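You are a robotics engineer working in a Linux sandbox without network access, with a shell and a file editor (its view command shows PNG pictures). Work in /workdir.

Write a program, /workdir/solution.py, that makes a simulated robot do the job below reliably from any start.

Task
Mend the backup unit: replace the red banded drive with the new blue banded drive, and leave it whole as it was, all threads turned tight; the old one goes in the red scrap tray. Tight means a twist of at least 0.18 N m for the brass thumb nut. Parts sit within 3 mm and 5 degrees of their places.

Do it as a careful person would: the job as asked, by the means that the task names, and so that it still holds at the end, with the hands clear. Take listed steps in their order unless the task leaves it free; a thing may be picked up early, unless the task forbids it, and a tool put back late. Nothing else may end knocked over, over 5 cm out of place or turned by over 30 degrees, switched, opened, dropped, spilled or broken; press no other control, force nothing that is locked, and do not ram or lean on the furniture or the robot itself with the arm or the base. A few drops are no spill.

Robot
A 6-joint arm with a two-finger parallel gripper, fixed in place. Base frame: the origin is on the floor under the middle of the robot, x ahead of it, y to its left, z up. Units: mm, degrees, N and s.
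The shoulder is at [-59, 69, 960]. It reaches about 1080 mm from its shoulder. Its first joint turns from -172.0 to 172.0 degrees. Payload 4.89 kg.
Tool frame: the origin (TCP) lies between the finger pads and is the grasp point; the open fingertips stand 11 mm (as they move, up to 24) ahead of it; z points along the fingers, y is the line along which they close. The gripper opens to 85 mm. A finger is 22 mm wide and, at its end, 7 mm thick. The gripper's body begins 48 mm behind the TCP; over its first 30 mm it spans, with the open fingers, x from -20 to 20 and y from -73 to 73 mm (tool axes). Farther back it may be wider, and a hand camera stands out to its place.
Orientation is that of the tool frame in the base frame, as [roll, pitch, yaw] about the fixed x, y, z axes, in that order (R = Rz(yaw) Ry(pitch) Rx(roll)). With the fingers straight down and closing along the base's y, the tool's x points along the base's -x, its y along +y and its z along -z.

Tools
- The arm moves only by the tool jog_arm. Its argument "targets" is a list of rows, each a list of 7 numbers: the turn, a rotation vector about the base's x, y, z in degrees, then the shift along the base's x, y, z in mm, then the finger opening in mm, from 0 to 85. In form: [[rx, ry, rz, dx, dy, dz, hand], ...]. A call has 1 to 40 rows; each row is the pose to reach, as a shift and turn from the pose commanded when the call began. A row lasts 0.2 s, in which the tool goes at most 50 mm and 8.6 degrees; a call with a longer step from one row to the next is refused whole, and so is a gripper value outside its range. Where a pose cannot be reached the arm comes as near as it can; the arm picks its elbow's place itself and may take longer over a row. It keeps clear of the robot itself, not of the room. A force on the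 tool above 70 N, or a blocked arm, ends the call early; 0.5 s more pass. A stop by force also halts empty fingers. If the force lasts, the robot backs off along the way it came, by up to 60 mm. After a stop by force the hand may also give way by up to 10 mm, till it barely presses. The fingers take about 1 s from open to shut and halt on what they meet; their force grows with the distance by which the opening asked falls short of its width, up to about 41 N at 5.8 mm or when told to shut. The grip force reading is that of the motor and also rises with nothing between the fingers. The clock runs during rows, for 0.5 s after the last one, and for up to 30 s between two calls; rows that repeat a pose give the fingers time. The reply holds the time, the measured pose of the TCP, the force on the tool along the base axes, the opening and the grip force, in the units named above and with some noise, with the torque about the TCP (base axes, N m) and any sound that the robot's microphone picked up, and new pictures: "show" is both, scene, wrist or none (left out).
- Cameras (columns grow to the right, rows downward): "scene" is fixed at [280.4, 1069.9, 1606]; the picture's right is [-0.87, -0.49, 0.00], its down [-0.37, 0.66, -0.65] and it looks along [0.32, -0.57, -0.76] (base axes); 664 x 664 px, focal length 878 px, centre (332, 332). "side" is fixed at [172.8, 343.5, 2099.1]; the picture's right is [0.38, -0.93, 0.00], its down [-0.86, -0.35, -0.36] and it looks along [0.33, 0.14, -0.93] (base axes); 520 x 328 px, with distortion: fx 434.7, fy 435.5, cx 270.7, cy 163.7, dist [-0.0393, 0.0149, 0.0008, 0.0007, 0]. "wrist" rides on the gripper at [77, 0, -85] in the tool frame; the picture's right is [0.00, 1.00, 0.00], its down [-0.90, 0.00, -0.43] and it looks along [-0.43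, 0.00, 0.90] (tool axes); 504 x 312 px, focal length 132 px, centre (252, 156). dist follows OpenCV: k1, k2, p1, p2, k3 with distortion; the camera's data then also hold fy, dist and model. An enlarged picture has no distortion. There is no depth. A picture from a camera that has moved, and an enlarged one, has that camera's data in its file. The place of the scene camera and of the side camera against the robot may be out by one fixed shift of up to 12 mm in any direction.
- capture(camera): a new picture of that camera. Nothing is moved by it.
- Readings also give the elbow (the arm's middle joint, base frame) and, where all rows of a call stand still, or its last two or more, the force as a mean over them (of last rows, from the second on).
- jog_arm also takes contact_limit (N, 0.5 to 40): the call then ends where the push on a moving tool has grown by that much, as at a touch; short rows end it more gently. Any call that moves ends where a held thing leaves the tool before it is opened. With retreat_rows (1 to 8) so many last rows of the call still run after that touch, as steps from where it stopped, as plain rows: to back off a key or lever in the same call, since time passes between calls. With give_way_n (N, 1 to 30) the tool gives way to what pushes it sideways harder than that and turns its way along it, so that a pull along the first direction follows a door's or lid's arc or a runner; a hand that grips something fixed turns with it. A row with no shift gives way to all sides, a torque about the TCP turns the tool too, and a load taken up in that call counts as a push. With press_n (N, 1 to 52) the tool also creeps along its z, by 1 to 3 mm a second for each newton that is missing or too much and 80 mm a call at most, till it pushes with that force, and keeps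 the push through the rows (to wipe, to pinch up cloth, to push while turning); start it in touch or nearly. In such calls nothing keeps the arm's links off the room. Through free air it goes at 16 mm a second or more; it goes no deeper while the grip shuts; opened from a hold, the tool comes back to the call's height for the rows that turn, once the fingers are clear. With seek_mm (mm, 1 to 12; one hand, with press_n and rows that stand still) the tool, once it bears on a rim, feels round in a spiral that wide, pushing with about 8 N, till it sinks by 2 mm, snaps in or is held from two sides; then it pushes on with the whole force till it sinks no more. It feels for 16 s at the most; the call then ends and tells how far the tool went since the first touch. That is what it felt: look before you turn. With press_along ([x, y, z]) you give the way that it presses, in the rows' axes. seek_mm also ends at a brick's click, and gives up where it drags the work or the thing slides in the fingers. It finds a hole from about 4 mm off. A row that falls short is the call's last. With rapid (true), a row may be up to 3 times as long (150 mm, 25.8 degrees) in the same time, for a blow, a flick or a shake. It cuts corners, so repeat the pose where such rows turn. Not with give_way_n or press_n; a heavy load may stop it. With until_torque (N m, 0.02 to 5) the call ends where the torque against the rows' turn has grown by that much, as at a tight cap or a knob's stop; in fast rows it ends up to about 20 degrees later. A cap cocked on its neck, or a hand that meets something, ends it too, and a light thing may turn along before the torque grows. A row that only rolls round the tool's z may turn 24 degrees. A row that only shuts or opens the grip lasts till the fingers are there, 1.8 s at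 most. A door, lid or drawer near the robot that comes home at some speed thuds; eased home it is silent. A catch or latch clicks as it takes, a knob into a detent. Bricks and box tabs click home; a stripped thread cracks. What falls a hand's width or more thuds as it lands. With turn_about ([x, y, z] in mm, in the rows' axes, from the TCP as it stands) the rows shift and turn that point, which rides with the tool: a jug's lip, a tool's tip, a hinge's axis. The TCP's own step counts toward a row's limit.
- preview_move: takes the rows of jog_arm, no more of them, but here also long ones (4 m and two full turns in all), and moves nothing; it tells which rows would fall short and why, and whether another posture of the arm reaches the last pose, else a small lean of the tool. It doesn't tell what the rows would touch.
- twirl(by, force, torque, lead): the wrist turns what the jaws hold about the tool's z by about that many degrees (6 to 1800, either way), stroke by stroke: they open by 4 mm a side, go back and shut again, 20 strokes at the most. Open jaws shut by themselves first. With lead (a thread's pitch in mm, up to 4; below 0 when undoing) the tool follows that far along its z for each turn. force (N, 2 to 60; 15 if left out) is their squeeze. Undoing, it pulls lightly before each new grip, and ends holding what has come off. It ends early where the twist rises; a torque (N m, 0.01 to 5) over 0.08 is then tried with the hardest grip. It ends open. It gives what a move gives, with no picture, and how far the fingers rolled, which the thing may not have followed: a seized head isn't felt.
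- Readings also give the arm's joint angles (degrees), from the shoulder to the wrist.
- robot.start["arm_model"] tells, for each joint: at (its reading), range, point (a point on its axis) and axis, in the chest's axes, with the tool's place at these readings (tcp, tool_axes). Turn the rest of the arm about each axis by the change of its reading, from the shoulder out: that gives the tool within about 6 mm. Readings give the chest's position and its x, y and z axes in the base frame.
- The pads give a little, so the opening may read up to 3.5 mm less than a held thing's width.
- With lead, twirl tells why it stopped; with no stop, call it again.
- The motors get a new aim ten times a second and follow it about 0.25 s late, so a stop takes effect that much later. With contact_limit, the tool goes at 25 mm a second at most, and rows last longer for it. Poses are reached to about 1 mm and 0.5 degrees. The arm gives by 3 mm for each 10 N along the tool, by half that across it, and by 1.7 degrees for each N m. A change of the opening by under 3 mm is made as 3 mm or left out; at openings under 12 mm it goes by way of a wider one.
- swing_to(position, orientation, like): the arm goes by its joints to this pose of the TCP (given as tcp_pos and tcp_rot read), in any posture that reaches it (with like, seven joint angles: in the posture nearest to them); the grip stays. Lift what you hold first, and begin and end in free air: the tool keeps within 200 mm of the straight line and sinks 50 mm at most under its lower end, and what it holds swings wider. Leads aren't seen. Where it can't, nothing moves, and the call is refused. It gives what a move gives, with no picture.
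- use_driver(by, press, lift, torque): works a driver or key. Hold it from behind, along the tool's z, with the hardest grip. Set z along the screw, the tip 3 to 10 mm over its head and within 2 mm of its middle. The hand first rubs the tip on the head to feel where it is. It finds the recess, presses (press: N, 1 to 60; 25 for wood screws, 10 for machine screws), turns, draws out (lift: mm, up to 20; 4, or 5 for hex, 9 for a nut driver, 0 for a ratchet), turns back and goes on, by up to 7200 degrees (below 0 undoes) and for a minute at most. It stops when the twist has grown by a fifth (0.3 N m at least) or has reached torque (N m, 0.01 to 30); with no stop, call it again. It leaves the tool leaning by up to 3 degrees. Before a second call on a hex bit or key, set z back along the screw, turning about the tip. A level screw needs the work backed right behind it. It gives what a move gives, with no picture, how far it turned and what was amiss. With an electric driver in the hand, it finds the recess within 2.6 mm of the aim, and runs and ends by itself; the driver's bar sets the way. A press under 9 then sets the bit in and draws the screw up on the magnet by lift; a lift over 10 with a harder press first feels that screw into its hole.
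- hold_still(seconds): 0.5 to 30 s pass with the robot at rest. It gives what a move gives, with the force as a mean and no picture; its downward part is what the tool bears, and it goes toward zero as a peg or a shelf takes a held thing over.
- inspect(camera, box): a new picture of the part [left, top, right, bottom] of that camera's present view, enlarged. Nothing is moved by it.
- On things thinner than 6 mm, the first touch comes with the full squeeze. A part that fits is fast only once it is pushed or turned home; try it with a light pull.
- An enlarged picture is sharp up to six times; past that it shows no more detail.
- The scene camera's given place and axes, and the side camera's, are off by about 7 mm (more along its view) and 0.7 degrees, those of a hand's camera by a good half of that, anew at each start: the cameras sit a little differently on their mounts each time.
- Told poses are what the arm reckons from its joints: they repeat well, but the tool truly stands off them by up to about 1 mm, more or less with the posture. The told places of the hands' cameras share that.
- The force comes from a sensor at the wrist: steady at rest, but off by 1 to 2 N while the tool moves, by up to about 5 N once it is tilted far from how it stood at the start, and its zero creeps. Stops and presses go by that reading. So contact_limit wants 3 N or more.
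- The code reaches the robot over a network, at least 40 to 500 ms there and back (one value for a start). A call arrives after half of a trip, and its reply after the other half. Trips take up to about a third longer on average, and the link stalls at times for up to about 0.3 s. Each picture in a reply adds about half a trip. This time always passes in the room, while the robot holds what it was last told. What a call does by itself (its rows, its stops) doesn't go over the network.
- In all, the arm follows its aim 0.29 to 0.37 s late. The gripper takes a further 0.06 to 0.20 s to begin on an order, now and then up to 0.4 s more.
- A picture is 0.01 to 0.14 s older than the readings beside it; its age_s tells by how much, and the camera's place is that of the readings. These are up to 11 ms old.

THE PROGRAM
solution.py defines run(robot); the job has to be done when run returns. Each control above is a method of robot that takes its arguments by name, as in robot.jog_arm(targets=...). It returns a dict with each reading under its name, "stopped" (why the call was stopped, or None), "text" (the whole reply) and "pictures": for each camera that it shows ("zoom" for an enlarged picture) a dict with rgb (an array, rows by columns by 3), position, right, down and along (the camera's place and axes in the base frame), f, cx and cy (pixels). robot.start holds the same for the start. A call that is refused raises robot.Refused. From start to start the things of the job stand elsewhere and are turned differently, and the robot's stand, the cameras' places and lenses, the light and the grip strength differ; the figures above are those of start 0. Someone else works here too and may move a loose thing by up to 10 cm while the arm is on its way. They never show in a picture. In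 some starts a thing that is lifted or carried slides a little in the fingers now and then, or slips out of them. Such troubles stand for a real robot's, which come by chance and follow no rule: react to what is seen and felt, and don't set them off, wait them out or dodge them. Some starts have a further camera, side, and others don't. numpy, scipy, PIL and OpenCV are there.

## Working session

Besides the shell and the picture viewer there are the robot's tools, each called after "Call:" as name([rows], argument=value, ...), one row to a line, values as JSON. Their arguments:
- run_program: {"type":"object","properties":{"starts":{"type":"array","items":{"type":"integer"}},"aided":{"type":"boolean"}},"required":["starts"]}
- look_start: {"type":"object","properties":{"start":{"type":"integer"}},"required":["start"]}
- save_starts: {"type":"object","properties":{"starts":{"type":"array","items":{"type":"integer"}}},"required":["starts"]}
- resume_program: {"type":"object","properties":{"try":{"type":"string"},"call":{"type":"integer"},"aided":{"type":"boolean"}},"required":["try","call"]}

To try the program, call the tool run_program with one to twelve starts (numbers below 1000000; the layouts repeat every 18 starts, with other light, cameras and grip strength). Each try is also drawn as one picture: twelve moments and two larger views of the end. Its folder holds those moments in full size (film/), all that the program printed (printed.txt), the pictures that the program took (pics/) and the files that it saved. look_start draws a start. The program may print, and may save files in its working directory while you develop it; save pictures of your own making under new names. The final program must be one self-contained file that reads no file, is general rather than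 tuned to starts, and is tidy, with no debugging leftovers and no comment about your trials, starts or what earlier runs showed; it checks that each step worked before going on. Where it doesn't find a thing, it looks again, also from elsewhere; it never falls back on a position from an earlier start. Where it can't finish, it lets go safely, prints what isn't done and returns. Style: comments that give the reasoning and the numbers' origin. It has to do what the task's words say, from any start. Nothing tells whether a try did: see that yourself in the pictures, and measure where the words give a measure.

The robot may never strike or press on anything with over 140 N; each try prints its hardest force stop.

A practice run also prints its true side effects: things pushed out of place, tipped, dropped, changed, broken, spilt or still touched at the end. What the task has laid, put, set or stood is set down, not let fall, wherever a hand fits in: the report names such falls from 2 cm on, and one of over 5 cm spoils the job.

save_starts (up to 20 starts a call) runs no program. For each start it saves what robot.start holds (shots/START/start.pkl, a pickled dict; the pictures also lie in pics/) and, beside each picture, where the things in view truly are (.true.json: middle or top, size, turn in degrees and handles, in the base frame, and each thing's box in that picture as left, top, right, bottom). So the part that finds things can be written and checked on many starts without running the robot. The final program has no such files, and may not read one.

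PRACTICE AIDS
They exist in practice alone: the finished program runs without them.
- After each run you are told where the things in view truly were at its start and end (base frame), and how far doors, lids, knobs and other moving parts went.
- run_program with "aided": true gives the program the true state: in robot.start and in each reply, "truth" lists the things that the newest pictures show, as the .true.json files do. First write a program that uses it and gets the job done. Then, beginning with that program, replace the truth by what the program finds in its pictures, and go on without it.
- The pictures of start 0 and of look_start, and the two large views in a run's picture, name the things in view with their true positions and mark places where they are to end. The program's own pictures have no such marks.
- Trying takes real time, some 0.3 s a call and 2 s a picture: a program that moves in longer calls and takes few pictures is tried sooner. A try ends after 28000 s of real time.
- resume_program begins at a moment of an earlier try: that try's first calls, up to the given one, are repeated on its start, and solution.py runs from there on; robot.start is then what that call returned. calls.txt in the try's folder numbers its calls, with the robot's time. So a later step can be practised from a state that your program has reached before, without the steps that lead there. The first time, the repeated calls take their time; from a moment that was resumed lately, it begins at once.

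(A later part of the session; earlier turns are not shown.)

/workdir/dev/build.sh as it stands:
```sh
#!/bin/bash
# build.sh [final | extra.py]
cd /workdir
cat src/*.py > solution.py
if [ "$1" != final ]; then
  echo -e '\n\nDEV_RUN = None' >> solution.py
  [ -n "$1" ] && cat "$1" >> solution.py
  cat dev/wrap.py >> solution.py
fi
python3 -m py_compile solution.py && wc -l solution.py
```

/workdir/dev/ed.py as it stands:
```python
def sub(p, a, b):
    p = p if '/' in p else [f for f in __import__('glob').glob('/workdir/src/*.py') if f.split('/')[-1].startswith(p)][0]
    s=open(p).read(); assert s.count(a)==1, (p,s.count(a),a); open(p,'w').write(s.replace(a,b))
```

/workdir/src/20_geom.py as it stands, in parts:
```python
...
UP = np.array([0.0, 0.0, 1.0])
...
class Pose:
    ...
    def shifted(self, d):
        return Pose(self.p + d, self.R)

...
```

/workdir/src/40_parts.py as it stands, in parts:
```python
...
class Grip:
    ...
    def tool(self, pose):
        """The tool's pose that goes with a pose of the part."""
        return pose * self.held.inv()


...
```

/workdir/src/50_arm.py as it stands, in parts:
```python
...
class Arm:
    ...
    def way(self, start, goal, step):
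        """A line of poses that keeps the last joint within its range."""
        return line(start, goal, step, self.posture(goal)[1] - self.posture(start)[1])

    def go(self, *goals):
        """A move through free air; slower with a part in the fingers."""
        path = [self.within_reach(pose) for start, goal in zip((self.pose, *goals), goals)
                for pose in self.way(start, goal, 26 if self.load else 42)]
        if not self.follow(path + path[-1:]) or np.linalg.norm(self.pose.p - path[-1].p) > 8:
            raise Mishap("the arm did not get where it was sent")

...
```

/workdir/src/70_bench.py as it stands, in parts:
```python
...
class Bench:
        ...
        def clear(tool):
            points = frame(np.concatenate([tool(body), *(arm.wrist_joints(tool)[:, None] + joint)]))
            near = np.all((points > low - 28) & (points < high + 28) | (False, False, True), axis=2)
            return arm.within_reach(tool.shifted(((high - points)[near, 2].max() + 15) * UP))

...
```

```bash
cd /workdir; cat src/70_bench.py src/75_wrench.py
```

```text
# ---------------------------------------------------------------- handling parts

class Bench:
    """Finds, takes, carries and sets down parts."""

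    def __init__(self, robot):
        self.robot, self.arm = robot, Arm(robot)
        self.eyes = Eyes(self.arm)
        self.nuts, self.lid, self.bar = [Nut(), Nut()], Lid(), Bar()
        self.old, self.new = Drive("red banded drive", redness, 70), Drive("blue banded drive", blueness, 36)
        self.parts = [self.lid, self.bar, *self.nuts, self.old, self.new]
        self.unit = self.slot = self.tray = self.stand = self.mat = None
        self.spots = {}

    def z(self, height):
        """The height in the base frame of one in the unit's."""
        return self.unit.p[2] + height

    def travel(self, goal):
        """Moves the empty hand, with its lowest point 15 mm over the unit."""
        tools = self.arm.pose, *line(self.arm.pose, goal, 1000)
        self.arm.travel(goal, self.z(15) - min((hand_points(0) @ tool.R[2]).min() for tool in tools))

    def look_down(self, point, height, side=90):
        """Puts the camera over a point, with the TCP at a height in the unit's frame."""
        side += self.unit.yaw
        place = np.append(point[:2], self.z(height)) - 65 * bearing(side)
        self.travel(self.arm.within_reach(Pose(place, hand(side))))

    # Finding a part that was moved or has fallen.

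    def locate(self, part):
        part.pose = part.pose or self.search(part)
        return part.pose

    def search(self, part):
        """Looks for a part round its last place, then all over the bench. Each place is
        seen from three sides, since the unit may hide the part and glare may bleach it."""
        last = part.last or self.unit

        def distance(point):
            return np.linalg.norm((point - last.p)[:2])

        first = self.unit(np.clip(self.unit.inv()(last.p), (-280, -20, 0), (280, 300, 0)))
        places = sorted(self.unit(grid(range(-280, 281, 140), (-20, 180), (0,))), key=distance)
        views, tried = [], []
        for place, offset in itertools.product([first] + places, ((-80, 50, 0), (80, 50, 0), (0, -70, 0))):
            self.look_down(place + self.unit.R @ offset, 110)
            view = self.eyes.look(place + (MAT + 40) * UP, 170)
            guesses = [guess for earlier in views[-4:] for guess in sightings([earlier, view], part)]
            views.append(view)
            guesses.sort(key=lambda guess: distance(guess.p))
            for guess in guesses + [last] * (len(views) == 3):
                _, y, z = self.unit.inv()(guess(part.mark))
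                new = all(np.linalg.norm(guess(part.mark) - point) > 8 for point in tried)
                if new and y > BACK and MAT - 12 < z < 70:
                    tried.append(guess(part.mark))
                    pose = self.examine(part, guess)
                    if pose:
                        return max(part.twins(pose), key=lambda twin: np.trace(last.R.T @ twin.R))
        raise Unfinished(f"the {part.name} is not to be found")

    def examine(self, part, guess):
        """The part's pose from two close looks at what may be the part, or None."""
        views = []
        for offset in ((45, 15, 0), (-45, -15, 0)):
            self.look_down(guess.p + self.unit.R @ offset, max(guess.p[2] - self.z(0) + 70, 40))
            views.append(self.eyes.look(guess(part.mark), part.size))
        pose, share = identify(views, part, guess)
        # The other nut and the drives that stay look the same.
        others = [nut.pose for nut in self.nuts if nut.pose]
        others += [self.unit * Pose([x, 0, DRIVE_TOP]) for x in SLOTS if x != self.slot and part is self.new]
        taken = any(np.linalg.norm(pose.p - other.p) < 12 and pose.R[:, 2] @ other.R[:, 2] > 0.8
                    for other in others)
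        return pose if share >= part.agree and not taken else None

    # Choosing a grip.

    def obstacles(self, part):
        """What the hand must keep off while it handles a part, as (pose, box)."""
        boxes = [((-600, -600, MAT - 50), (600, 600, MAT)), ((-300, -180, MAT), (300, 70, BOARD)),
                 ((-600, -600, MAT), (600, BACK, 120)), ((-88, -56, MAT), (88, 56, BASE_TOP))]
        boxes += [((x - 6, -6, BASE_TOP), (x + 6, 6, STUD_TIP)) for x in (-STUD, STUD)]
        boxes += [((x - 5, -35, BASE_TOP), (x + 5, 35, DRIVE_TOP)) for x in SLOTS if x != self.slot]
        things = [(self.unit, box) for box in boxes]
        things += [(other.pose, box) for other in self.parts if other.pose and other is not part
                   for box in other.solids]
        if self.stand:
            things.append((self.stand, ((-11, -41, -100), (11, 41, -70))))
        if self.tray:
            walls = ((69, -58, -26), (72, 58, 0)), ((-72, 55, -26), (72, 58, 0))
            things += [(self.tray.turned(yaw * UP), wall) for yaw in (0, 180) for wall in walls]
        return things

    def cost(self, part, grip, tool, things):
        """What speaks against holding a part with the tool so: leaning (more so with the camera
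        underneath), turning the wrist, and lack of room. Infinite where the hand does not fit,
        or where the arm could not lift the part free."""
        arm, lean = self.arm, 180 - tool.tilt
        if lean > 50 or not (arm.reaches(tool) and arm.reaches(tool.shifted(part.free_at * UP))):
            return np.inf
        points = np.concatenate([hand_points(grip.width), hand_points(grip.opening)])
        room, low = distances(tool(points), things), points[:, 2] > grip.pads[2] - 8
        # The wrist's joints are about 60 mm in radius.
        tips, rest = room[low].min(), min(room[~low].min(), distances(arm.wrist_joints(tool), things).min() - 60)
        if tips < -1.5 or rest < 2:
            return np.inf
        return (lean / 8 + 3 * max(-tool.R[2, 0], 0) + max(4 - tips, 0) + max(10 - rest, 0)
                + abs(arm.posture(tool)[1] - arm.posture(arm.pose)[1]) / 150)

    def choose(self, part, grips, goals):
        """The cheapest (grip, goal) from lists of (grip, cost) and (goal, cost), or None."""
        things, best, least = self.obstacles(part), None, np.inf
        for (grip, first), (goal, second) in itertools.product(sorted(grips, key=lambda grip: grip[1]), goals):
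            if first + second < least:
                total = first + second + self.cost(part, grip, part.let_down(grip, goal)[-1], things)
                if total < least:
                    best, least = (grip, goal), total
        return best

    # Taking and carrying.

    def fetch(self, part, goals):
        """Takes a part so that it can be brought to one of the goals. One that has fallen may
        first have to be set down another way up."""
        for _ in range(4):
            if self.take(part, goals):
                return
            self.park()
        raise Mishap(f"the {part.name} cannot be turned the right way up")

    def take(self, part, goals):
        """Grips a part, wherever it now is, and lifts it; True if the grip suits a goal."""
        arm = self.arm
        pose = self.locate(part)
        part.pose, part.last = None, pose   # if anything goes wrong it has to be sought anew
        things = self.obstacles(part)
        grips = [(grip, cost + self.cost(part, grip, grip.tool(pose), things)) for grip, cost in part.grips(pose)]
        direct = self.choose(part, grips, goals)
        plan = direct or self.choose(part, grips, self.rests(part))
        if not plan:
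            raise Mishap(f"the hand cannot get at the {part.name}")
        grip = plan[0]
        pose = self.approach(part, pose, grip)
        tool = grip.tool(pose)
        arm.go(tool.shifted(22 * UP))
        if not arm.feel(tool, 8):
            raise Mishap(f"the fingers met something beside the {part.name}")
        # The pads square the part and bring it to their middle; along them it stays as seen.
        offset = (arm.pose.inv() * tool).p * (1, 0, 1)
        arm.grip(0)
        if abs(arm.width - grip.width) > 3:
            raise Mishap(f"the fingers did not close on the {part.name}")
        self.lift(part, Grip(grip.held.shifted(offset), grip.width))
        return bool(direct)

    def approach(self, part, pose, grip):
        """Brings the open hand over a part and returns the part's pose. It is looked at twice
        on the way down, since it may have been moved."""
        arm, tool = self.arm, grip.tool(pose)
        arm.opening = grip.opening
        # Down to 105 mm over the mat, the fingertips pass above the tallest parked part.
        self.travel(arm.within_reach(tool.shifted(max(40, self.z(MAT + 105) - tool.p[2]) * UP)))
        tip = 3 * (abs(wrap(pose.tilt, 90)) > 1)   # on one of its faces it lies level
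        for height in (25, None):
            pose = self.eyes.confirm(part, pose, (3, 3, 1, tip, tip, 3), around(4, 1.0))
            if not pose:
                raise Mishap(f"the {part.name} is not where it was")
            if height and not arm.feel(grip.tool(pose).shifted(height * UP), 8):
                raise Mishap(f"the hand met something over the {part.name}")
        return pose

    def lift(self, part, grip):
        """Draws the gripped part straight up until it is free."""
        arm, start = self.arm, self.arm.pose
        arm.load, arm.hold = part, grip
        if not any(arm.feel(start.shifted(part.free_at * UP), part.pull) for _ in range(2)):
            arm.feel(start, 6)
            self.release(None)
            raise Mishap(f"the {part.name} does not come free")
        self.eyes.in_hand()

    def carry(self, goal):
        """Takes the load over a pose of the tool. The way is straight as seen from above, and
        no higher than it must be, so that a part that slips out does not fall far: 15 mm
        over all that is within 28 mm of hand or load, which allows for the arm's lag."""
        arm, part, frame = self.arm, self.arm.load, self.unit.inv()
        boxes = np.array([(frame * pose)(corners(*box)) for pose, box in self.obstacles(part)])
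        low, high = boxes.min(1)[:, None], boxes.max(1)[:, None]
        body = np.concatenate([hand_points(arm.hold.width), part.bulk(arm.hold.held)])
        joint = 60 * vec((0, 0, -1), (1, 0, -0.5), (-1, 0, -0.5), (0, 1, -0.5), (0, -1, -0.5))

        def clear(tool):
            points = frame(np.concatenate([tool(body), *(arm.wrist_joints(tool)[:, None] + joint)]))
            near = np.all((points > low - 28) & (points < high + 28) | (False, False, True), axis=2)
            return arm.within_reach(tool.shifted(((high - points)[near, 2].max() + 15) * UP))

        # Twice, as a raised pose may have to be drawn in towards the robot.
        arm.go(*(clear(clear(tool)) for tool in (arm.pose, *arm.way(arm.pose, goal.shifted(
            (arm.pose.p[2] - goal.p[2]) * UP), 16))))

    def bring(self, goals, lowest):
        """Carries the load over the best of the goals, which is returned, and lowers it gently
        until its origin is at the height `lowest`, or 12 mm over the goal."""
        arm, part = self.arm, self.arm.load
        plan = self.choose(part, [(arm.hold, 0)], goals)
        if not plan:
            raise Mishap(f"the {part.name} cannot be brought to its place as it is held")
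        target = plan[1]
        self.carry(arm.hold.tool(target))
        self.eyes.in_hand()
        if not arm.feel(arm.hold.tool(target).shifted(max(lowest - target.p[2], 12) * UP), 6):
            raise Mishap(f"something is in the way of the {part.name}")
        return target

    # Setting down.

    def touch_down(self, target):
        """Lowers the load straight down until it bears; returns how far over the target it
        then is. The force reading drifts in motion, so an early stop is tried again."""
        arm = self.arm

        def over():
            return arm.load_pose.p[2] - target.p[2]

        for _ in range(4):
            before = over()
            arm.feel(arm.pose.shifted(-(before + 5) * UP), 4, step=2.5)
            if over() < 2.5:
                break
            if before - over() < 1.5:
                self.eyes.in_hand()   # it may have slid down between the pads
                break
        return over()

    def release(self, pose):
        """Lets go of the load, which stands in this pose if that is known, and draws the hand up."""
        arm, part = self.arm, self.arm.load
        part.pose, part.last = pose, arm.load_pose
        arm.grip(arm.hold.opening)
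        arm.go(arm.pose.shifted(40 * UP))

    def set_down(self, goals):
        """Sets the load down on a floor."""
        arm, part = self.arm, self.arm.load
        target = self.bring(goals, 0)
        if self.touch_down(target) > 4:
            raise Mishap(f"something lies where the {part.name} is to go")
        way = part.let_down(arm.hold, arm.load_pose)
        if len(way) > 1:
            arm.follow(way, contact_limit=20)
        on_face = abs(wrap(target.tilt, 90)) < 1
        self.release(target.shifted((arm.load_pose.p - target.p) * (1, 1, 0)) if on_face else None)

    def free_spot(self, part):
        """A spot on the bare mat with up to 60 mm of room all round, so that the hand fits
        even if a part is shifted, and otherwise near the unit; None if there is none."""
        plan, bare = self.mat
        rows, columns = np.indices(bare.shape)
        points = plan.frame(np.dstack([columns - plan.n, rows - plan.n, 0 * rows]) * plan.step)
        half = np.ceil(vec(*part.footprint) / plan.step).astype(int)
        room = cv2.distanceTransform(np.pad(bare, 1), cv2.DIST_L2, 5)[1:-1, 1:-1] * plan.step
        room = cv2.erode(room, np.ones(2 * half[::-1] + 1, np.uint8))
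        # The upright hand reaches about 70 mm past the arm's span; 30 of them are kept in store.
        usable = (room > 12) & (np.linalg.norm((points - self.arm.base)[..., :2], axis=2) < self.arm.span + 40)
        if not usable.any():
            return None
        score = np.minimum(room, 60) - np.linalg.norm(points - plan.frame.p, axis=2) / 8
        row, column = np.unravel_index(np.argmax(np.where(usable, score, -np.inf)), bare.shape)
        cv2.rectangle(bare, (column, row) - half, (column, row) + half, 0, -1)
        return points[row, column]

    def rests(self, part):
        """The goals for setting a part down on its spot on the mat."""
        if part not in self.spots:
            self.spots[part] = self.free_spot(part)
        return [] if self.spots[part] is None else part.rests(self.spots[part], self.unit)

    def park(self):
        part = self.arm.load
        try:
            self.set_down(self.rests(part))
        except Mishap:
            if self.arm.load:   # the spot is at fault: the next attempt takes another
                del self.spots[part]
            raise

    def seat(self, goals, mouth):
        """Puts the load over the studs or into its slot, which it meets with its origin at
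        the height `mouth` in the unit's frame. Returns the goal that it has reached."""
        arm, part, mouth = self.arm, self.arm.load, self.z(mouth)
        target = self.bring(goals, mouth + 8)
        for _ in range(3):
            self.eyes.in_hand()
            arm.settle(arm.hold.tool(target).shifted((mouth + 2.5 - target.p[2]) * UP))
            for _ in range(3):
                if self.touch_down(target) < 2.5:
                    return target
                if not self.work_in():
                    break
            arm.feel(arm.pose.shifted((mouth + 8 - arm.load_pose.p[2]) * UP), 12)
        raise Mishap(f"the {part.name} does not go into its place")

    def work_in(self):
        """The load stands on a stud's tip or on the slot's rim. Pressed on with about 7 N, it
        is slid round in widening circles and rocked a little, until it drops; True then."""
        arm = self.arm
        start = sent = arm.pose
        for k in range(30):
            tool = start.shifted((0.6 + 0.06 * k) * bearing(55 * k) - 2.2 * UP)
            tool = tool.turned(0.8 * np.sin(2.3 * k) * UP, arm.load_pose.p)
            arm.follow([tool], origin=sent)
            sent, dropped = tool, arm.pose.p[2] < start.p[2] - 1.4
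            if dropped:
                break
        arm.follow([arm.pose], origin=sent)   # takes the strain off
        return dropped


class Wrench:
    """The fingers round a nut, turning it by strokes about its stud. Where the arm cannot
    reach with the fingers straight down, the hand leans towards the robot and the strokes
    are shorter. `side` is the camera's heading, and `height` that of the nut's top as the
    fingers take it, over its place when tight."""

    def __init__(self, arm, nut, top):
        self.arm, self.nut, self.top = arm, nut, top
        inward = heading(arm.base - top)
        for self.lean in (0, -20, -25, -30):
            sides = [side for side in inward + np.arange(-180, 181, 4) if arm.reaches(self.tool(side, 12))]
            run = max(np.split(sides, np.flatnonzero(np.diff(sides) > 5) + 1), key=len)
            if len(run) > 25 and arm.reaches(self.tool(run.mean(), 45)):
                break
        else:
            raise Unfinished("a thumb nut is out of reach")
        self.low, self.middle, self.high = run[0] + 2, run.mean(), run[-1] - 2
        self.side, self.height = self.middle, 1.0
        self.lead = PITCH * (self.high - self.low) / 360   # of a whole stroke
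        self.hover = self.tool(self.middle, 32)

    def tool(self, side, height):
        return self.nut.grasp(level(self.top + height * UP, side + 180), 1, self.lean)

    def enter(self, height):
        """From the hover down round the nut."""
        self.side, self.height = self.middle, height
        if not self.arm.feel(self.tool(self.side, height), 8):
            raise Mishap("the fingers met something beside the thumb nut")
        self.arm.settle(self.tool(self.side, height))

    def leave(self):
        self.stroke(self.middle, self.height, shut=False)
        self.arm.go(self.hover)

    def stroke(self, side, height, shut, pace=23, **options):
        """Shuts or opens the fingers, then turns the hand; False if a stop ended it. The rows
        are reckoned from the planned poses, so that errors do not add up over the strokes."""
        arm = self.arm
        arm.opening = 0 if shut else NUT_OPENING
        # A row may roll the upright tool by 24 degrees, but turn a leaning one only by 8.6.
        count = int(abs(side - self.side) / (8.4 if self.lean else pace)) + 2
        path = [self.tool(*step) for step in np.linspace((self.side, self.height), (side, height), count)]
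        whole = arm.follow(path, origin=path[0], **options)
        self.side = side if whole else self.middle + wrap(heading(arm.pose.R[:, 0]) - self.middle)
        self.height = height
        if shut and abs(arm.width - self.nut.widths[1]) > 3:
            raise Mishap("the fingers did not close on the thumb nut")
        return whole

    def undo(self):
        """Turns the nut until it is free, and returns the grip on it."""
        arm = self.arm
        for count in range(1, int(12 / self.lead)):
            self.stroke(self.low, min(self.height, THREAD + 1), shut=False)
            grip = Grip(self.tool(self.low, self.height).inv() * Pose(self.top + THREAD * UP), self.nut.widths[1])
            self.stroke(self.high, self.height + self.lead, shut=True)
            if self.height > THREAD - 1 and count % round(1 / self.lead) == 0:
                # A nut that still holds stays put under this pull of about 9 N; the unit lifts at 17 N.
                before = arm.pose.p[2]
                self.stroke(self.high, self.height + 2.7, shut=True)
                if arm.pose.p[2] > before + 1.5:
                    self.stroke(self.middle if self.lean else self.high, self.height, shut=True)
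                    return grip
                self.stroke(self.high, self.height - 2.7, shut=True)
        raise Unfinished("a thumb nut does not come off")

    def run_down(self):
        """Turns the nut down until it bears. Slow rows keep the overshoot of the stop small.
        In a leaning stroke the torque reading drifts by up to 0.12 N m."""
        height = self.height
        for _ in range(int(11 / self.lead)):
            self.stroke(self.high, height, shut=False)
            # The hand sinks 1 mm more than the thread, which presses the nut on with 3 N.
            if not self.stroke(self.low, height - self.lead - 1, shut=True, pace=11,
                               until_torque=0.18 if self.lean else 0.1):
                return
            height = max(height - self.lead, 2)

    def twist(self):
        """The torque reading about the stud's axis."""
        arm = self.arm
        arm.rest()
        return arm.torque[2] + np.cross(arm.pose.p - self.top, arm.force)[2] / 1000

    def tighten(self):
        """Turns the nut on by steps of 4 degrees, each of which adds about 0.05 N m. The torque
        that counts is by how much the reading falls when the fingers open."""
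        self.stroke(self.middle + 45, self.height, shut=False)
        rest = self.twist()
        for _ in range(24):
            self.stroke(self.side - 4, self.height, shut=True)
            twist = self.twist()
            if twist - rest >= TIGHT:
                self.stroke(self.side, self.height, shut=False)
                rest = self.twist()
                if twist - rest >= TIGHT - 0.04:
                    return
        raise Mishap("the thumb nut does not get tight")
```

```bash
cd /workdir; cat src/80_job.py; cat dev/wrap.py dev/drophook.py dev/ed.py
```

```text
# ---------------------------------------------------------------- the job

class Job(Bench):

    def survey(self):
        """Finds the unit, calibrates the hand camera on it, and looks over the bench."""
        arm, eyes = self.arm, self.eyes
        heights = arm.base[2] + vec(-200, 50)  # a bench that this arm can work on
        for rough in self.rough_units(heights):
            # A drawing of the unit would seem to shift between two views.
            self.set_unit(rough)
            found = []
            for x in (-80, 0):
                tool = Pose(np.append(self.unit([x, 120, 0])[:2], heights[1] + 70), hand(self.unit.yaw + 90))
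                arm.travel(arm.within_reach(tool), tool.p[2])
                found.append(spot_unit(eyes.look(rough.p, 130), heights))
            if all(found) and np.linalg.norm((found[0].p - found[1].p)[:2]) < 18:
                break
        else:
            self.unit = None
            raise Mishap("the backup unit is not to be found")
        view, tool = eyes.wide(), arm.pose
        self.set_unit(found[1])
        self.calibrate()
        view.pose = tool * eyes.mount
        self.mat, self.tray = bare_mat(view, self.unit), self.spot_tray(view)
        self.lid.pose, self.bar.pose = (self.unit.shifted(z * UP) for z in (LID_TOP, BAR_TOP))
        for nut, stud in zip(self.nuts, (STUD, -STUD)):
            nut.pose, nut.threaded = self.unit * Pose([stud, 0, 0]), True
        # The spare stands upright, so its band is as high over the board as the drive is long.
        plan = Plan(view, self.unit.shifted((BOARD + 95) * UP), 450, 2.0)
        bands = [blob[0] for blob in plan.blobs(self.new.mask(plan.rgb), 300) if 55 < blob[1] < 90]
        if bands:
            self.stand = self.new.last = level(bands[0].p + 5 * UP, self.unit.yaw)

    def rough_units(self, heights):
        """Where the unit may be: from the first pictures, then from a sweep of the hand camera."""
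        arm = self.arm
        views = [View(picture, told_camera(picture), white_balance(picture["rgb"]))
                 for picture in self.robot.start["pictures"].values()]
        found = list(filter(None, (spot_unit(view, heights) for view in views)))
        yield from sorted(found, key=lambda unit: -sum(np.linalg.norm(unit.p - other.p) < 60 for other in found))
        start = heading(vec(*self.robot.start["tcp_pos"]) - arm.base)
        for way in start + vec(0, -35, 35, -70, 70):
            tool = Pose(arm.base + 520 * bearing(way) + 200 * UP, hand(way + 180))
            arm.travel(tool, tool.p[2])
            yield from filter(None, [spot_unit(self.eyes.wide(), heights)])

    def set_unit(self, frame):
        self.unit = level(frame.p, frame.yaw + 180 * (frame.R[:, 1] @ (self.arm.base - frame.p) < 0))

    def calibrate(self):
        """Looks at both nuts from all four sides, which shows how the camera sits across the
        tool, and twice leaning, which shows how it sits along it."""
        arm, along, seen = self.arm, self.unit.yaw, []
        for side, lean in ((90, 0), (90, -20), (180, 0), (270, 0), (0, 0), (0, 30)):
            tool = Pose(self.unit.p + 58 * UP, hand(along + side, lean))
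            if not arm.reaches(tool):
                continue
            arm.go(tool)
            for stud in (STUD, -STUD):
                guess = self.unit * Pose([stud, 0, 0])
                view = self.eyes.look(guess.p, 30)
                bore, share = spot_nut(view, guess, 15)
                if share >= 0.7:
                    seen.append((arm.pose, stud, view, view.project(bore), 0.5 if lean else 1))
            if len(seen) >= 2:
                self.unit, miss = self.eyes.calibrate(seen, self.unit)
        if len(seen) < 8 or miss > 1.5:
            raise Mishap("the views of the nuts do not agree")

    def spot_tray(self, view):
        """The scrap tray's rim, or None."""
        plan = Plan(view, self.unit.shifted((BOARD + 26) * UP), 450, 2.0)
        for frame, length, width, _ in plan.blobs(redness(plan.rgb) > 0.3, 8000):
            if 125 < length < 180 and 100 < width < 150:
                guesses = [frame.turned(yaw * UP) for yaw in (0, -4, 4, -8, 8)]
                return search_shape([view], tray_shape, guesses, around(16, 4), (5, 5, 0, 0, 0, 4), 3)[0]
        return None

    # Taking the unit apart.

    def wrench(self, nut, stud):
        """Brings the open hand over a stud, ready to turn the nut on it."""
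        wrench = Wrench(self.arm, nut, self.unit([stud, 0, 0]))
        self.arm.opening = NUT_OPENING
        self.travel(wrench.hover)
        return wrench

    def nut_height(self, nut, stud):
        """How high the nut's top is seen to stand on a stud."""
        shifts = grid((-1, 0, 1), (-1, 0, 1), np.arange(-5, 7.1, 1.0))
        pose = self.eyes.confirm(nut, self.unit * Pose([stud, 0, 3]), (0.4, 0.4, 4, 0, 0, 0), shifts)
        if not pose or pose.p[2] > self.z(THREAD + 3.5):
            nut.pose, nut.last, nut.threaded = None, self.unit * Pose([stud, 0, 0]), False
            raise Mishap("the thumb nut is not on its stud")
        nut.pose, nut.threaded = pose, True
        return np.clip(pose.p[2] - self.z(0), 0, THREAD)

    def remove_nut(self, nut, stud):
        if nut.threaded or np.linalg.norm(self.locate(nut).p - self.unit([stud, 0, 3])) < 8:
            wrench = self.wrench(nut, stud)
            wrench.enter(self.nut_height(nut, stud) + 1)
            grip = wrench.undo()
            nut.pose, nut.threaded = None, False
            self.lift(nut, grip)
        else:
            self.take(nut, [])
        self.park()

    def remove(self, part):
        self.take(part, [])
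        self.park()

    def find_old_drive(self):
        """Sees which slot holds the red band."""
        slots = [self.unit * Pose([x, 0, DRIVE_TOP]) for x in SLOTS]
        self.look_down(self.unit.p, 50, side=0)
        view = self.eyes.look([slot.p for slot in slots], 45)
        band = grid((-2, 0, 2), range(-28, 29, 4), (0,))
        reds = [np.median(redness(view.colours(view.project(slot(band))))) for slot in slots]
        if max(reds) < 0.2:
            raise Mishap("no red banded drive is seen in the unit")
        self.slot, self.old.pose = SLOTS[np.argmax(reds)], slots[np.argmax(reds)]

    def drive_in_tray(self):
        """Finds the tray anew; True if a drive's grey body, 85 by 70 mm, lies on its red floor."""
        places = self.unit(grid((-220, 220), (0, 150), (0,)))
        for place in ([self.tray.p] if self.tray else []) + list(places):
            self.look_down(place, 110)
            view = self.eyes.look(np.append(place[:2], self.z(BOARD)), 130)
            tray = self.spot_tray(view)
            if tray:
                self.tray = tray
                plan = Plan(view, tray.shifted(-12 * UP), 72, 1.0)
                grey = redness(plan.rgb) < 0.2
                grey[:15], grey[-15:] = False, False   # the tray is 2 x 15 mm less wide than long
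                return any(75 < length < 110 and 62 < width < 80 for _, length, width, _ in plan.blobs(grey, 4000))
        raise Mishap("the scrap tray is not to be found")

    def scrap_old_drive(self):
        if self.drive_in_tray():
            return
        goals = self.old.slanted(self.tray([0, 0, -22]), self.tray.yaw + vec(0, 180))
        self.fetch(self.old, goals)
        self.set_down(goals)
        if not self.drive_in_tray():
            raise Mishap("the old drive does not lie in the tray")

    # Putting it together.

    def fit_new_drive(self):
        """A leaning hand would meet the other drives, so it may let go short of the connector."""
        drive, place = self.new, self.unit * Pose([self.slot, 0, DRIVE_TOP])
        goals = [goal for short in range(0, 41, 5) for goal in drive.goals(place.shifted(short * UP), short / 2)]
        self.fetch(drive, goals)
        self.arm.heard, drive.free_at = "", self.old.free_at
        target = self.seat(goals, BASE_TOP + 100)
        self.release(Pose(place.p, target.R))
        if not self.press_home(target.p[2] - place.p[2]):
            drive.pose = drive.twins(drive.pose)[1]   # the next attempt turns it round
            raise Mishap("the new drive did not snap home")

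    def press_home(self, short):
        """Pushes on the new drive with the shut fingertips until it is heard to snap. Each
        1.5 mm add about 5 N, and 30 N is the most that such a connector needs."""
        arm = self.arm
        for lean in (0, -15, -30):
            R = hand(self.unit.yaw + 90, lean)
            tool = Pose(self.new.pose.p + finger_drop(R) * UP - (fingertips(0) - 8) * R[:, 2], R)
            above = tool.shifted((short + 15) * UP)
            if arm.reaches(above):
                break
        arm.opening = 0
        self.travel(above)
        rest = arm.force[2]
        arm.feel(tool.shifted(-3 * UP), 5, step=2.5)
        sent = arm.pose
        for _ in range(20):
            if "snap" in arm.heard or arm.force[2] - rest > 32:
                break
            arm.follow([sent.shifted(-1.5 * UP)] * 3, origin=sent)
            sent = sent.shifted(-1.5 * UP)
        arm.follow(line(sent, above, 20), origin=sent)
        return "snap" in arm.heard

    def refit(self, part, top, thickness):
        """Puts the bar or the lid back over the studs, and checks that it lies right down."""
        goals = part.goals(self.unit.shifted(top * UP))
        self.fetch(part, goals)
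        target = self.seat(goals, STUD_TIP + thickness)
        self.release(None)
        pose = self.eyes.confirm(part, target, (1, 1, 4, 2, 2, 1), grid((0,), (0,), range(-2, 20, 2)))
        if not pose or abs(pose.p[2] - target.p[2]) > 3.5 or (target.inv() * pose).tilt > 3.5:
            raise Mishap(f"the {part.name} does not lie in its place")
        part.pose = target

    def refit_nut(self, nut, stud):
        """Sets a nut on its stud and runs it down until it bears."""
        if nut.threaded:   # it stuck on the way down
            self.remove_nut(nut, stud)
        goals = nut.goals(self.unit * Pose([stud, 0, THREAD]))
        self.fetch(nut, goals)
        self.release(self.seat(goals, STUD_TIP + 20))
        wrench = self.wrench(nut, stud)
        height = self.nut_height(nut, stud)
        for _ in range(3):
            wrench.enter(height + 1)
            wrench.run_down()
            wrench.leave()
            height = self.nut_height(nut, stud)
            if height < 2.5:
                return
        raise Mishap("the thumb nut does not go down")

    def tighten(self, nut, stud):
        wrench = self.wrench(nut, stud)
        wrench.enter(1.0)
        wrench.tighten()
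        wrench.leave()

    # Order and recovery.

    def steps(self):
        first, second = zip(self.nuts, (STUD, -STUD))
        return [("find the unit", self.survey),
                ("take off the first nut", self.remove_nut, *first),
                ("take off the second nut", self.remove_nut, *second),
                ("take off the lid", self.remove, self.lid),
                ("take off the clamp bar", self.remove, self.bar),
                ("find the old drive", self.find_old_drive),
                ("lay the old drive in the tray", self.scrap_old_drive),
                ("put in the new drive", self.fit_new_drive),
                ("put back the clamp bar", self.refit, self.bar, BAR_TOP, 10),
                ("put back the lid", self.refit, self.lid, LID_TOP, 3),
                ("put back the first nut", self.refit_nut, *first),
                ("put back the second nut", self.refit_nut, *second),
                ("tighten the second nut", self.tighten, *second),
                ("tighten the first nut", self.tighten, *first)]

    def clear_hand(self, height=45):
        """Sets down what is still held, and takes the open hand up."""
        arm = self.arm
        if arm.load:
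            self.park()
        if arm.width > 3:
            arm.grip(min(arm.width + 14, 85))
        if self.unit:
            arm.rise_to(self.z(height))

    def attempt(self, step, *arguments):
        trouble = None
        for _ in range(10):
            try:
                if trouble:
                    self.clear_hand()
                return step(*arguments)
            except (Mishap, self.robot.Refused) as mishap:
                print(f"Trying again: {mishap}.")
                trouble = mishap
        raise Unfinished(trouble)


def run(robot):
    job = Job(robot)
    steps = job.steps()
    for done, (_, *step) in enumerate(steps):
        try:
            job.attempt(*step)
        except Unfinished as reason:
            print(f"Stopped: {reason}. Not done: {'; '.join(step[0] for step in steps[done:])}.")
            break
    else:
        print("The drive is replaced, the unit is closed and both nuts are tight.")
    try:
        job.attempt(job.clear_hand, 120)
    except Unfinished as reason:
        print(f"The hand is not clear: {reason}.")


# ======== development logging (not part of the final file)
import traceback, pickle, time as _time
_LOG = open('log.txt', 'w')
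def log(*a): print(*a, file=_LOG, flush=True)
np.set_printoptions(precision=1, suppress=True, linewidth=200)
_S = dict(n=0, job=None, truth={}, fit=0, calls=0)
def _ps(p):
    if p is None: return 'None'
    return '%s rv%s' % (p.p, turn_vector(p.R))
def _rel(p):
    j = _S['job']
    if p is None: return 'None'
    return '%s yaw %.1f tilt %.1f' % (p.p, p.yaw, p.tilt)
def _draw(view, shape, pose, name):
    img = np.clip(view.rgb, 0, 255).astype(np.uint8)[:, :, ::-1].copy()
    for g in shape(pose.inv()(view.pose.p)):
        for u in view.project(pose(g[0])):
            if 0 <= u[0] < img.shape[1] - 1 and 0 <= u[1] < img.shape[0] - 1: img[int(round(u[1])), int(round(u[0]))] = (0, 255, 0)
    cv2.imwrite(name, img, [cv2.IMWRITE_JPEG_QUALITY, 90])
_note = Arm.note
def note(self, reply):
    try: return _note(self, reply)
    finally:
        if not _S.get('rest') or reply.get('heard'):
            log('  #%d t%.1f' % (_S['calls'], reply['t']), self.pose.p, reply['tcp_rot'], 'F', self.force, 'Mz %.2f' % self.torque[2], 'w', self.width, (reply['stopped'] or '')[:40], reply.get('heard') or '')
        _S['calls'] += 1
Arm.note = note
_rest = Arm.rest
def rest(self):
    _S['rest'] = 1
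    try: _rest(self)
    finally: _S['rest'] = 0
Arm.rest = rest
class _Proxy:
    def __init__(s, r): s._r = r
    def __getattr__(s, n):
        a = getattr(s._r, n)
        if n not in ('inspect', 'capture'): return a
        def f(**k):
            reply = a(**k); _S['calls'] += 1
            _S['truth'] = [t for t in reply.get('truth', []) if 'centre' in t]
            return reply
        return f
def _truth(key):
    return ' | '.join('%s y%s t%s' % (t['centre'], t['yaw'], t['tilt']) for t in _S['truth'] if key.split()[0] in t['name'] and 'goal' not in t['name'])
def _wrapfit(fn, tag):
    def f(views, shape, guess, *a, **k):
        t0 = _time.process_time(); _S['depth'] = _S.get('depth', 0) + 1
        pose, share = fn(views, shape, guess, *a, **k)
        _S['depth'] -= 1
        if _S['depth']: return pose, share
        _S['fit'] += 1
        part = shape if isinstance(shape, Part) else None
        sh = part.shape if part else shape
        g = guess[0] if isinstance(guess, list) else guess
        log('    %s%d share %.2f moved %s rv%s -> %s  (%.1fs)' % (tag, _S['fit'], share, pose.p - g.p, turn_vector(pose.R @ g.R.T), _rel(pose), _time.process_time() - t0))
        for i, v in enumerate(views): _draw(v, sh, pose, 'f%03d_%d.jpg' % (_S['fit'], i))
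        pickle.dump(([(v.rgb.clip(0, 255).astype(np.uint8), v.pose.p, v.pose.R, v.f, v.centre) for v in views], g.p, g.R, pose.p, pose.R, share, _S['truth']), open('f%03d.pkl' % _S['fit'], 'wb'))
        return pose, share
    return f
search_shape = _wrapfit(search_shape, 'fit')
identify = _wrapfit(identify, 'ident')
def _wrapm(cls, name, after=None):
    fn = getattr(cls, name)
    def f(self, *a, **k):
        part = next((x for x in a if isinstance(x, Part)), None) or _S['job'].arm.load
        if name not in ('in_hand', 'confirm', 'choose'): log('>', name, part.name if part else '', [round(float(x), 1) for x in a if isinstance(x, (int, float))])
        try: r = fn(self, *a, **k)
        except (Mishap, Unfinished) as e:
            if not getattr(e, 'logged', 0): log('!!', type(e).__name__, e); e.logged = 1
            raise
        if after: log('   <', name, after(self, part, r))
        return r
    setattr(cls, name, f)
def _ln(t): return '%d@%d' % (round((180 - t.tilt) * np.sign(t.R[2, 0] + 1e-6)), round(heading(t.R[:, 0])))
_wrapm(Eyes, 'in_hand', lambda s, p, r: 'held %s at %s TRUE %s' % (_ps(s.arm.hold.held), _rel(s.arm.load_pose), _truth(p.name)))
_wrapm(Eyes, 'confirm', lambda s, p, r: '%s TRUE %s' % (_rel(r), _truth(p.name)))
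_wrapm(Eyes, 'calibrate', lambda s, p, r: '%s miss %.2f mount %s' % (_rel(r[0]), r[1], _ps(s.told.inv() * s.mount)))
_wrapm(Job, 'choose', lambda s, p, r: r and 'w%d goal %s tool %s' % (r[0].width, _rel(r[1]), _ln(r[0].tool(r[1]))))
_wrapm(Job, 'examine', lambda s, p, r: '%s TRUE %s' % (_rel(r), _truth(p.name)))
for _n in 'touch_down work_in nut_height drive_in_tray press_home'.split(): _wrapm(Job, _n, lambda s, p, r: round(float(r), 2))
for _n in 'survey take search lift bring release seat park remove remove_nut find_old_drive scrap_old_drive fit_new_drive refit refit_nut tighten clear_hand'.split(): _wrapm(Job, _n)
for _n in 'undo run_down'.split(): _wrapm(Wrench, _n)
_wrapm(Wrench, 'twist', lambda s, p, r: '%.3f' % r)
_init = Job.__init__
def __init(self, robot):
    _S['job'] = self; _init(self, robot)
Job.__init__ = __init
_run = run
def run(robot):
    try: (DEV_RUN or _run)(_Proxy(robot))
    except Exception:
        log(traceback.format_exc()); print(traceback.format_exc()[-600:])
    log('END')

KEYS = {0: (177.0, 467.6, 1145.9), 1: (46.7, 480.7, 1060.9), 2: (537.0, 339.1, 1127.7), 3: (-1.2, 563.3, 1061.0), 4: (92.6, 552.5, 1105.9), 5: (218.4, 389.7, 1049.0), 6: (472.6, 411.9, 1088.8), 7: (555.7, 71.0, 1062.1), 8: (277.1, 526.9, 1103.3), 9: (23.3, 560.2, 1135.3), 10: (75.2, 430.3, 1147.4), 11: (550.2, 155.9, 1139.0), 12: (346.0, 320.8, 1081.4), 13: (143.0, 543.5, 1124.3), 14: (436.3, 270.4, 1123.6), 15: (37.3, 559.0, 1089.7), 16: (207.6, 520.6, 1112.4), 17: (408.3, 270.3, 1048.4)}
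def drop_run(robot):
    s = min(KEYS, key=lambda s: np.linalg.norm(vec(*KEYS[s]) - robot.start['tcp_pos']))
    plan, count = DROPS.get(s, {}), {}
    log('DROP PLAN', s, plan)
    carry, follow, st = Bench.carry, Arm.follow, {}
    def carry_(self, goal):
        key = self.arm.load.name.split()[0]; count[key] = count.get(key, 0) + 1
        st['at'] = plan.get(key, {}).get(count[key])
        try: carry(self, goal)
        finally: st['at'] = None
    def follow_(self, path, origin=None, **o):
        if st.get('at') is None: return follow(self, path, origin, **o)
        at, st['at'] = st['at'], None
        n = max(1, int(at * (len(path) - 1))); head = path[:n][-36:]
        if n > 36: follow(self, path[:n - 36])
        rows = [[*turn_vector(p.R @ self.pose.R.T), *(p.p - self.pose.p), 0] for p in head]
        rows += [[*turn_vector(p.R @ self.pose.R.T), *(p.p - self.pose.p), self.hold.opening] for p in (path + path[-1:] * 3)[n:n + 3]]
        log('DROP', self.load.name, 'at', _rel(path[n] * self.hold.held), 'row', n, 'of', len(path))
        self.note(self.robot.jog_arm(targets=[[float(v) for v in r] for r in rows]))
        self.note(self.robot.hold_still(seconds=1))
        follow(self, [self.pose])
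        log('DROP MISSED'); return False
    Bench.carry, Arm.follow = carry_, follow_
    _run(robot)
DEV_RUN = drop_run
def sub(p, a, b):
    p = p if '/' in p else [f for f in __import__('glob').glob('/workdir/src/*.py') if f.split('/')[-1].startswith(p)][0]
    s=open(p).read(); assert s.count(a)==1, (p,s.count(a),a); open(p,'w').write(s.replace(a,b))
```

```bash
cd /workdir; cat > /tmp/e.py <<'EOF'
import sys; sys.path.insert(0,'dev')
from ed import sub
sub('70', '''        # Twice, as a raised pose may have to be drawn in towards the robot.
        arm.go(*(clear(clear(tool)) for tool in (arm.pose, *arm.way(arm.pose, goal.shifted(
            (arm.pose.p[2] - goal.p[2]) * UP), 16))))
''', '''        path = [arm.pose, *arm.way(arm.pose, goal.shifted((arm.pose.p[2] - goal.p[2]) * UP), 16)]
        # Twice, as a raised pose may have to be drawn in towards the robot.
        path = [clear(clear(tool)) for tool in path]
        heights = [tool.p[2] for tool in path]
        # The way does not dip between two high places.
        rises = [min(max(heights[:k + 1]), max(heights[k:])) - z for k, z in enumerate(heights)]
        arm.go(*(tool.shifted(rise * UP) for tool, rise in zip(path, rises)))
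''')
EOF
python3 /tmp/e.py; cat dev/t14.py | head -40; python3 dev/t14.py 2>&1 | tail -30; dev/build.sh
```

```text
exec(open('/workdir/dev/t12.py').read().split("if __name__")[0])
for s in (15,11):
    j=mkjob(s); u=j.unit; j.lid.pose=u.shifted(LID_TOP*UP); j.slot=0
    def show(part,pose,goals):
        (g,goal),txt=plan(j,part,pose,goals); a=j.arm; a.load,a.hold=part,g; a.pose=g.tool(pose).shifted(part.free_at*UP)
        def fol(path,**k): print(part.name,txt,len(path),' '.join('%d,%d,%d'%(*u.inv()((p*g.held).p)[:2],part.corners(p*g.held)[:,2].min()-893) for p in path)); a.pose=path[-1]; return True
        a.follow=fol; t0=time.time(); j.carry(g.tool(goal)); a.load=None
    show(j.nuts[0],u*Pose([62,0,THREAD]),[])
    j.lid.pose=j.rests(j.lid)[0][0]
    show(j.old,u*Pose([0,0,DRIVE_TOP]),j.old.slanted(j.tray([0,0,-22]),j.tray.yaw+vec(0,180)))
    show(j.new,j.stand,[goal for short in range(0,41,5) for goal in j.new.goals(u*Pose([0,0,DRIVE_TOP+short]),short/2)])
    show(j.bar,j.rests(j.bar)[0][0],j.bar.goals(u.shifted(BAR_TOP*UP)))
thumb nut R w26 5@90>5@150 z-133 t0 14 62,0,9 68,13,7 75,26,6 82,39,6 89,52,3 96,65,-4 102,78,-5 106,84,-29 109,91,-53 113,97,-77 116,104,-101 123,117,-101 130,130,-101 130,130,-101
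red banded drive D w70 -10@90>35@90 z-65 t45 21 -5,4,-40 -10,9,-18 -15,0,-18 -31,0,-17 -39,0,-5 -47,0,7 -63,0,7 -79,0,7 -95,0,7 -111,0,7 -127,0,7 -143,0,4 -148,0,-14 -153,0,-33 -159,0,-53 -174,0,-57 -182,0,-79 -190,0,-102 -206,0,-102 -222,0,-102 -222,0,-102
blue banded drive D w70 25@90>25@90 z-23 t0 17 168,1,-98 154,0,-98 139,0,-98 123,0,-98 115,0,-75 108,0,-53 103,0,-33 97,0,-13 92,0,7 77,0,7 61,0,7 46,0,7 30,0,7 23,0,-5 15,0,-18 0,0,-18 0,0,-18
clamp bar D w18 0@90>0@90 z-23 t0 22 0,265,-116 0,257,-103 0,249,-90 0,233,-90 0,218,-71 0,202,-70 0,187,-70 0,171,-70 0,155,-70 0,140,-70 0,124,-70 0,109,-70 0,93,-54 0,85,-37 0,77,-19 0,62,-18 0,46,-18 0,38,-5 0,31,7 0,15,7 0,0,7 0,0,7
thumb nut R w26 0@-150>0@-120 z-133 t0 13 62,0,12 68,13,12 75,26,7 82,39,7 89,52,4 96,65,-5 102,78,-5 109,91,-8 113,97,-29 116,104,-50 123,117,-69 130,130,-85 130,130,-85
red banded drive D w70 -15@-90>30@90 z-65 t45 30 0,0,-40 0,0,-18 -9,0,-18 -14,-1,-5 -18,-1,7 -28,-2,7 -37,-2,7 -47,-3,7 -57,-3,7 -66,-4,6 -76,-4,7 -86,-4,7 -96,-5,0 -106,-5,0 -116,-5,0 -126,-5,-6 -136,-4,-6 -145,-4,-7 -155,-4,-11 -165,-3,-12 -175,-3,-14 -178,-3,-31 -181,-2,-48 -184,-2,-65 -194,-2,-69 -198,-1,-85 -203,-1,-102 -212,0,-102 -222,0,-102 -222,0,-102
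blue banded drive D w70 0@90>0@90 z-33 t0 17 170,0,-98 154,0,-98 139,0,-98 123,0,-98 115,0,-75 108,0,-53 103,0,-33 97,0,-13 92,0,7 77,0,7 61,0,7 46,0,7 30,0,7 23,0,-5 15,0,-18 0,0,-18 0,0,-18
clamp bar D w18 0@90>0@90 z-23 t0 22 0,265,-116 0,257,-103 0,249,-90 0,233,-90 0,218,-71 0,202,-70 0,187,-70 0,171,-70 0,155,-70 0,140,-70 0,124,-70 0,109,-70 0,93,-54 0,85,-37 0,77,-19 0,62,-18 0,46,-18 0,38,-5 0,31,7 0,15,7 0,0,7 0,0,7
1754 solution.py
```

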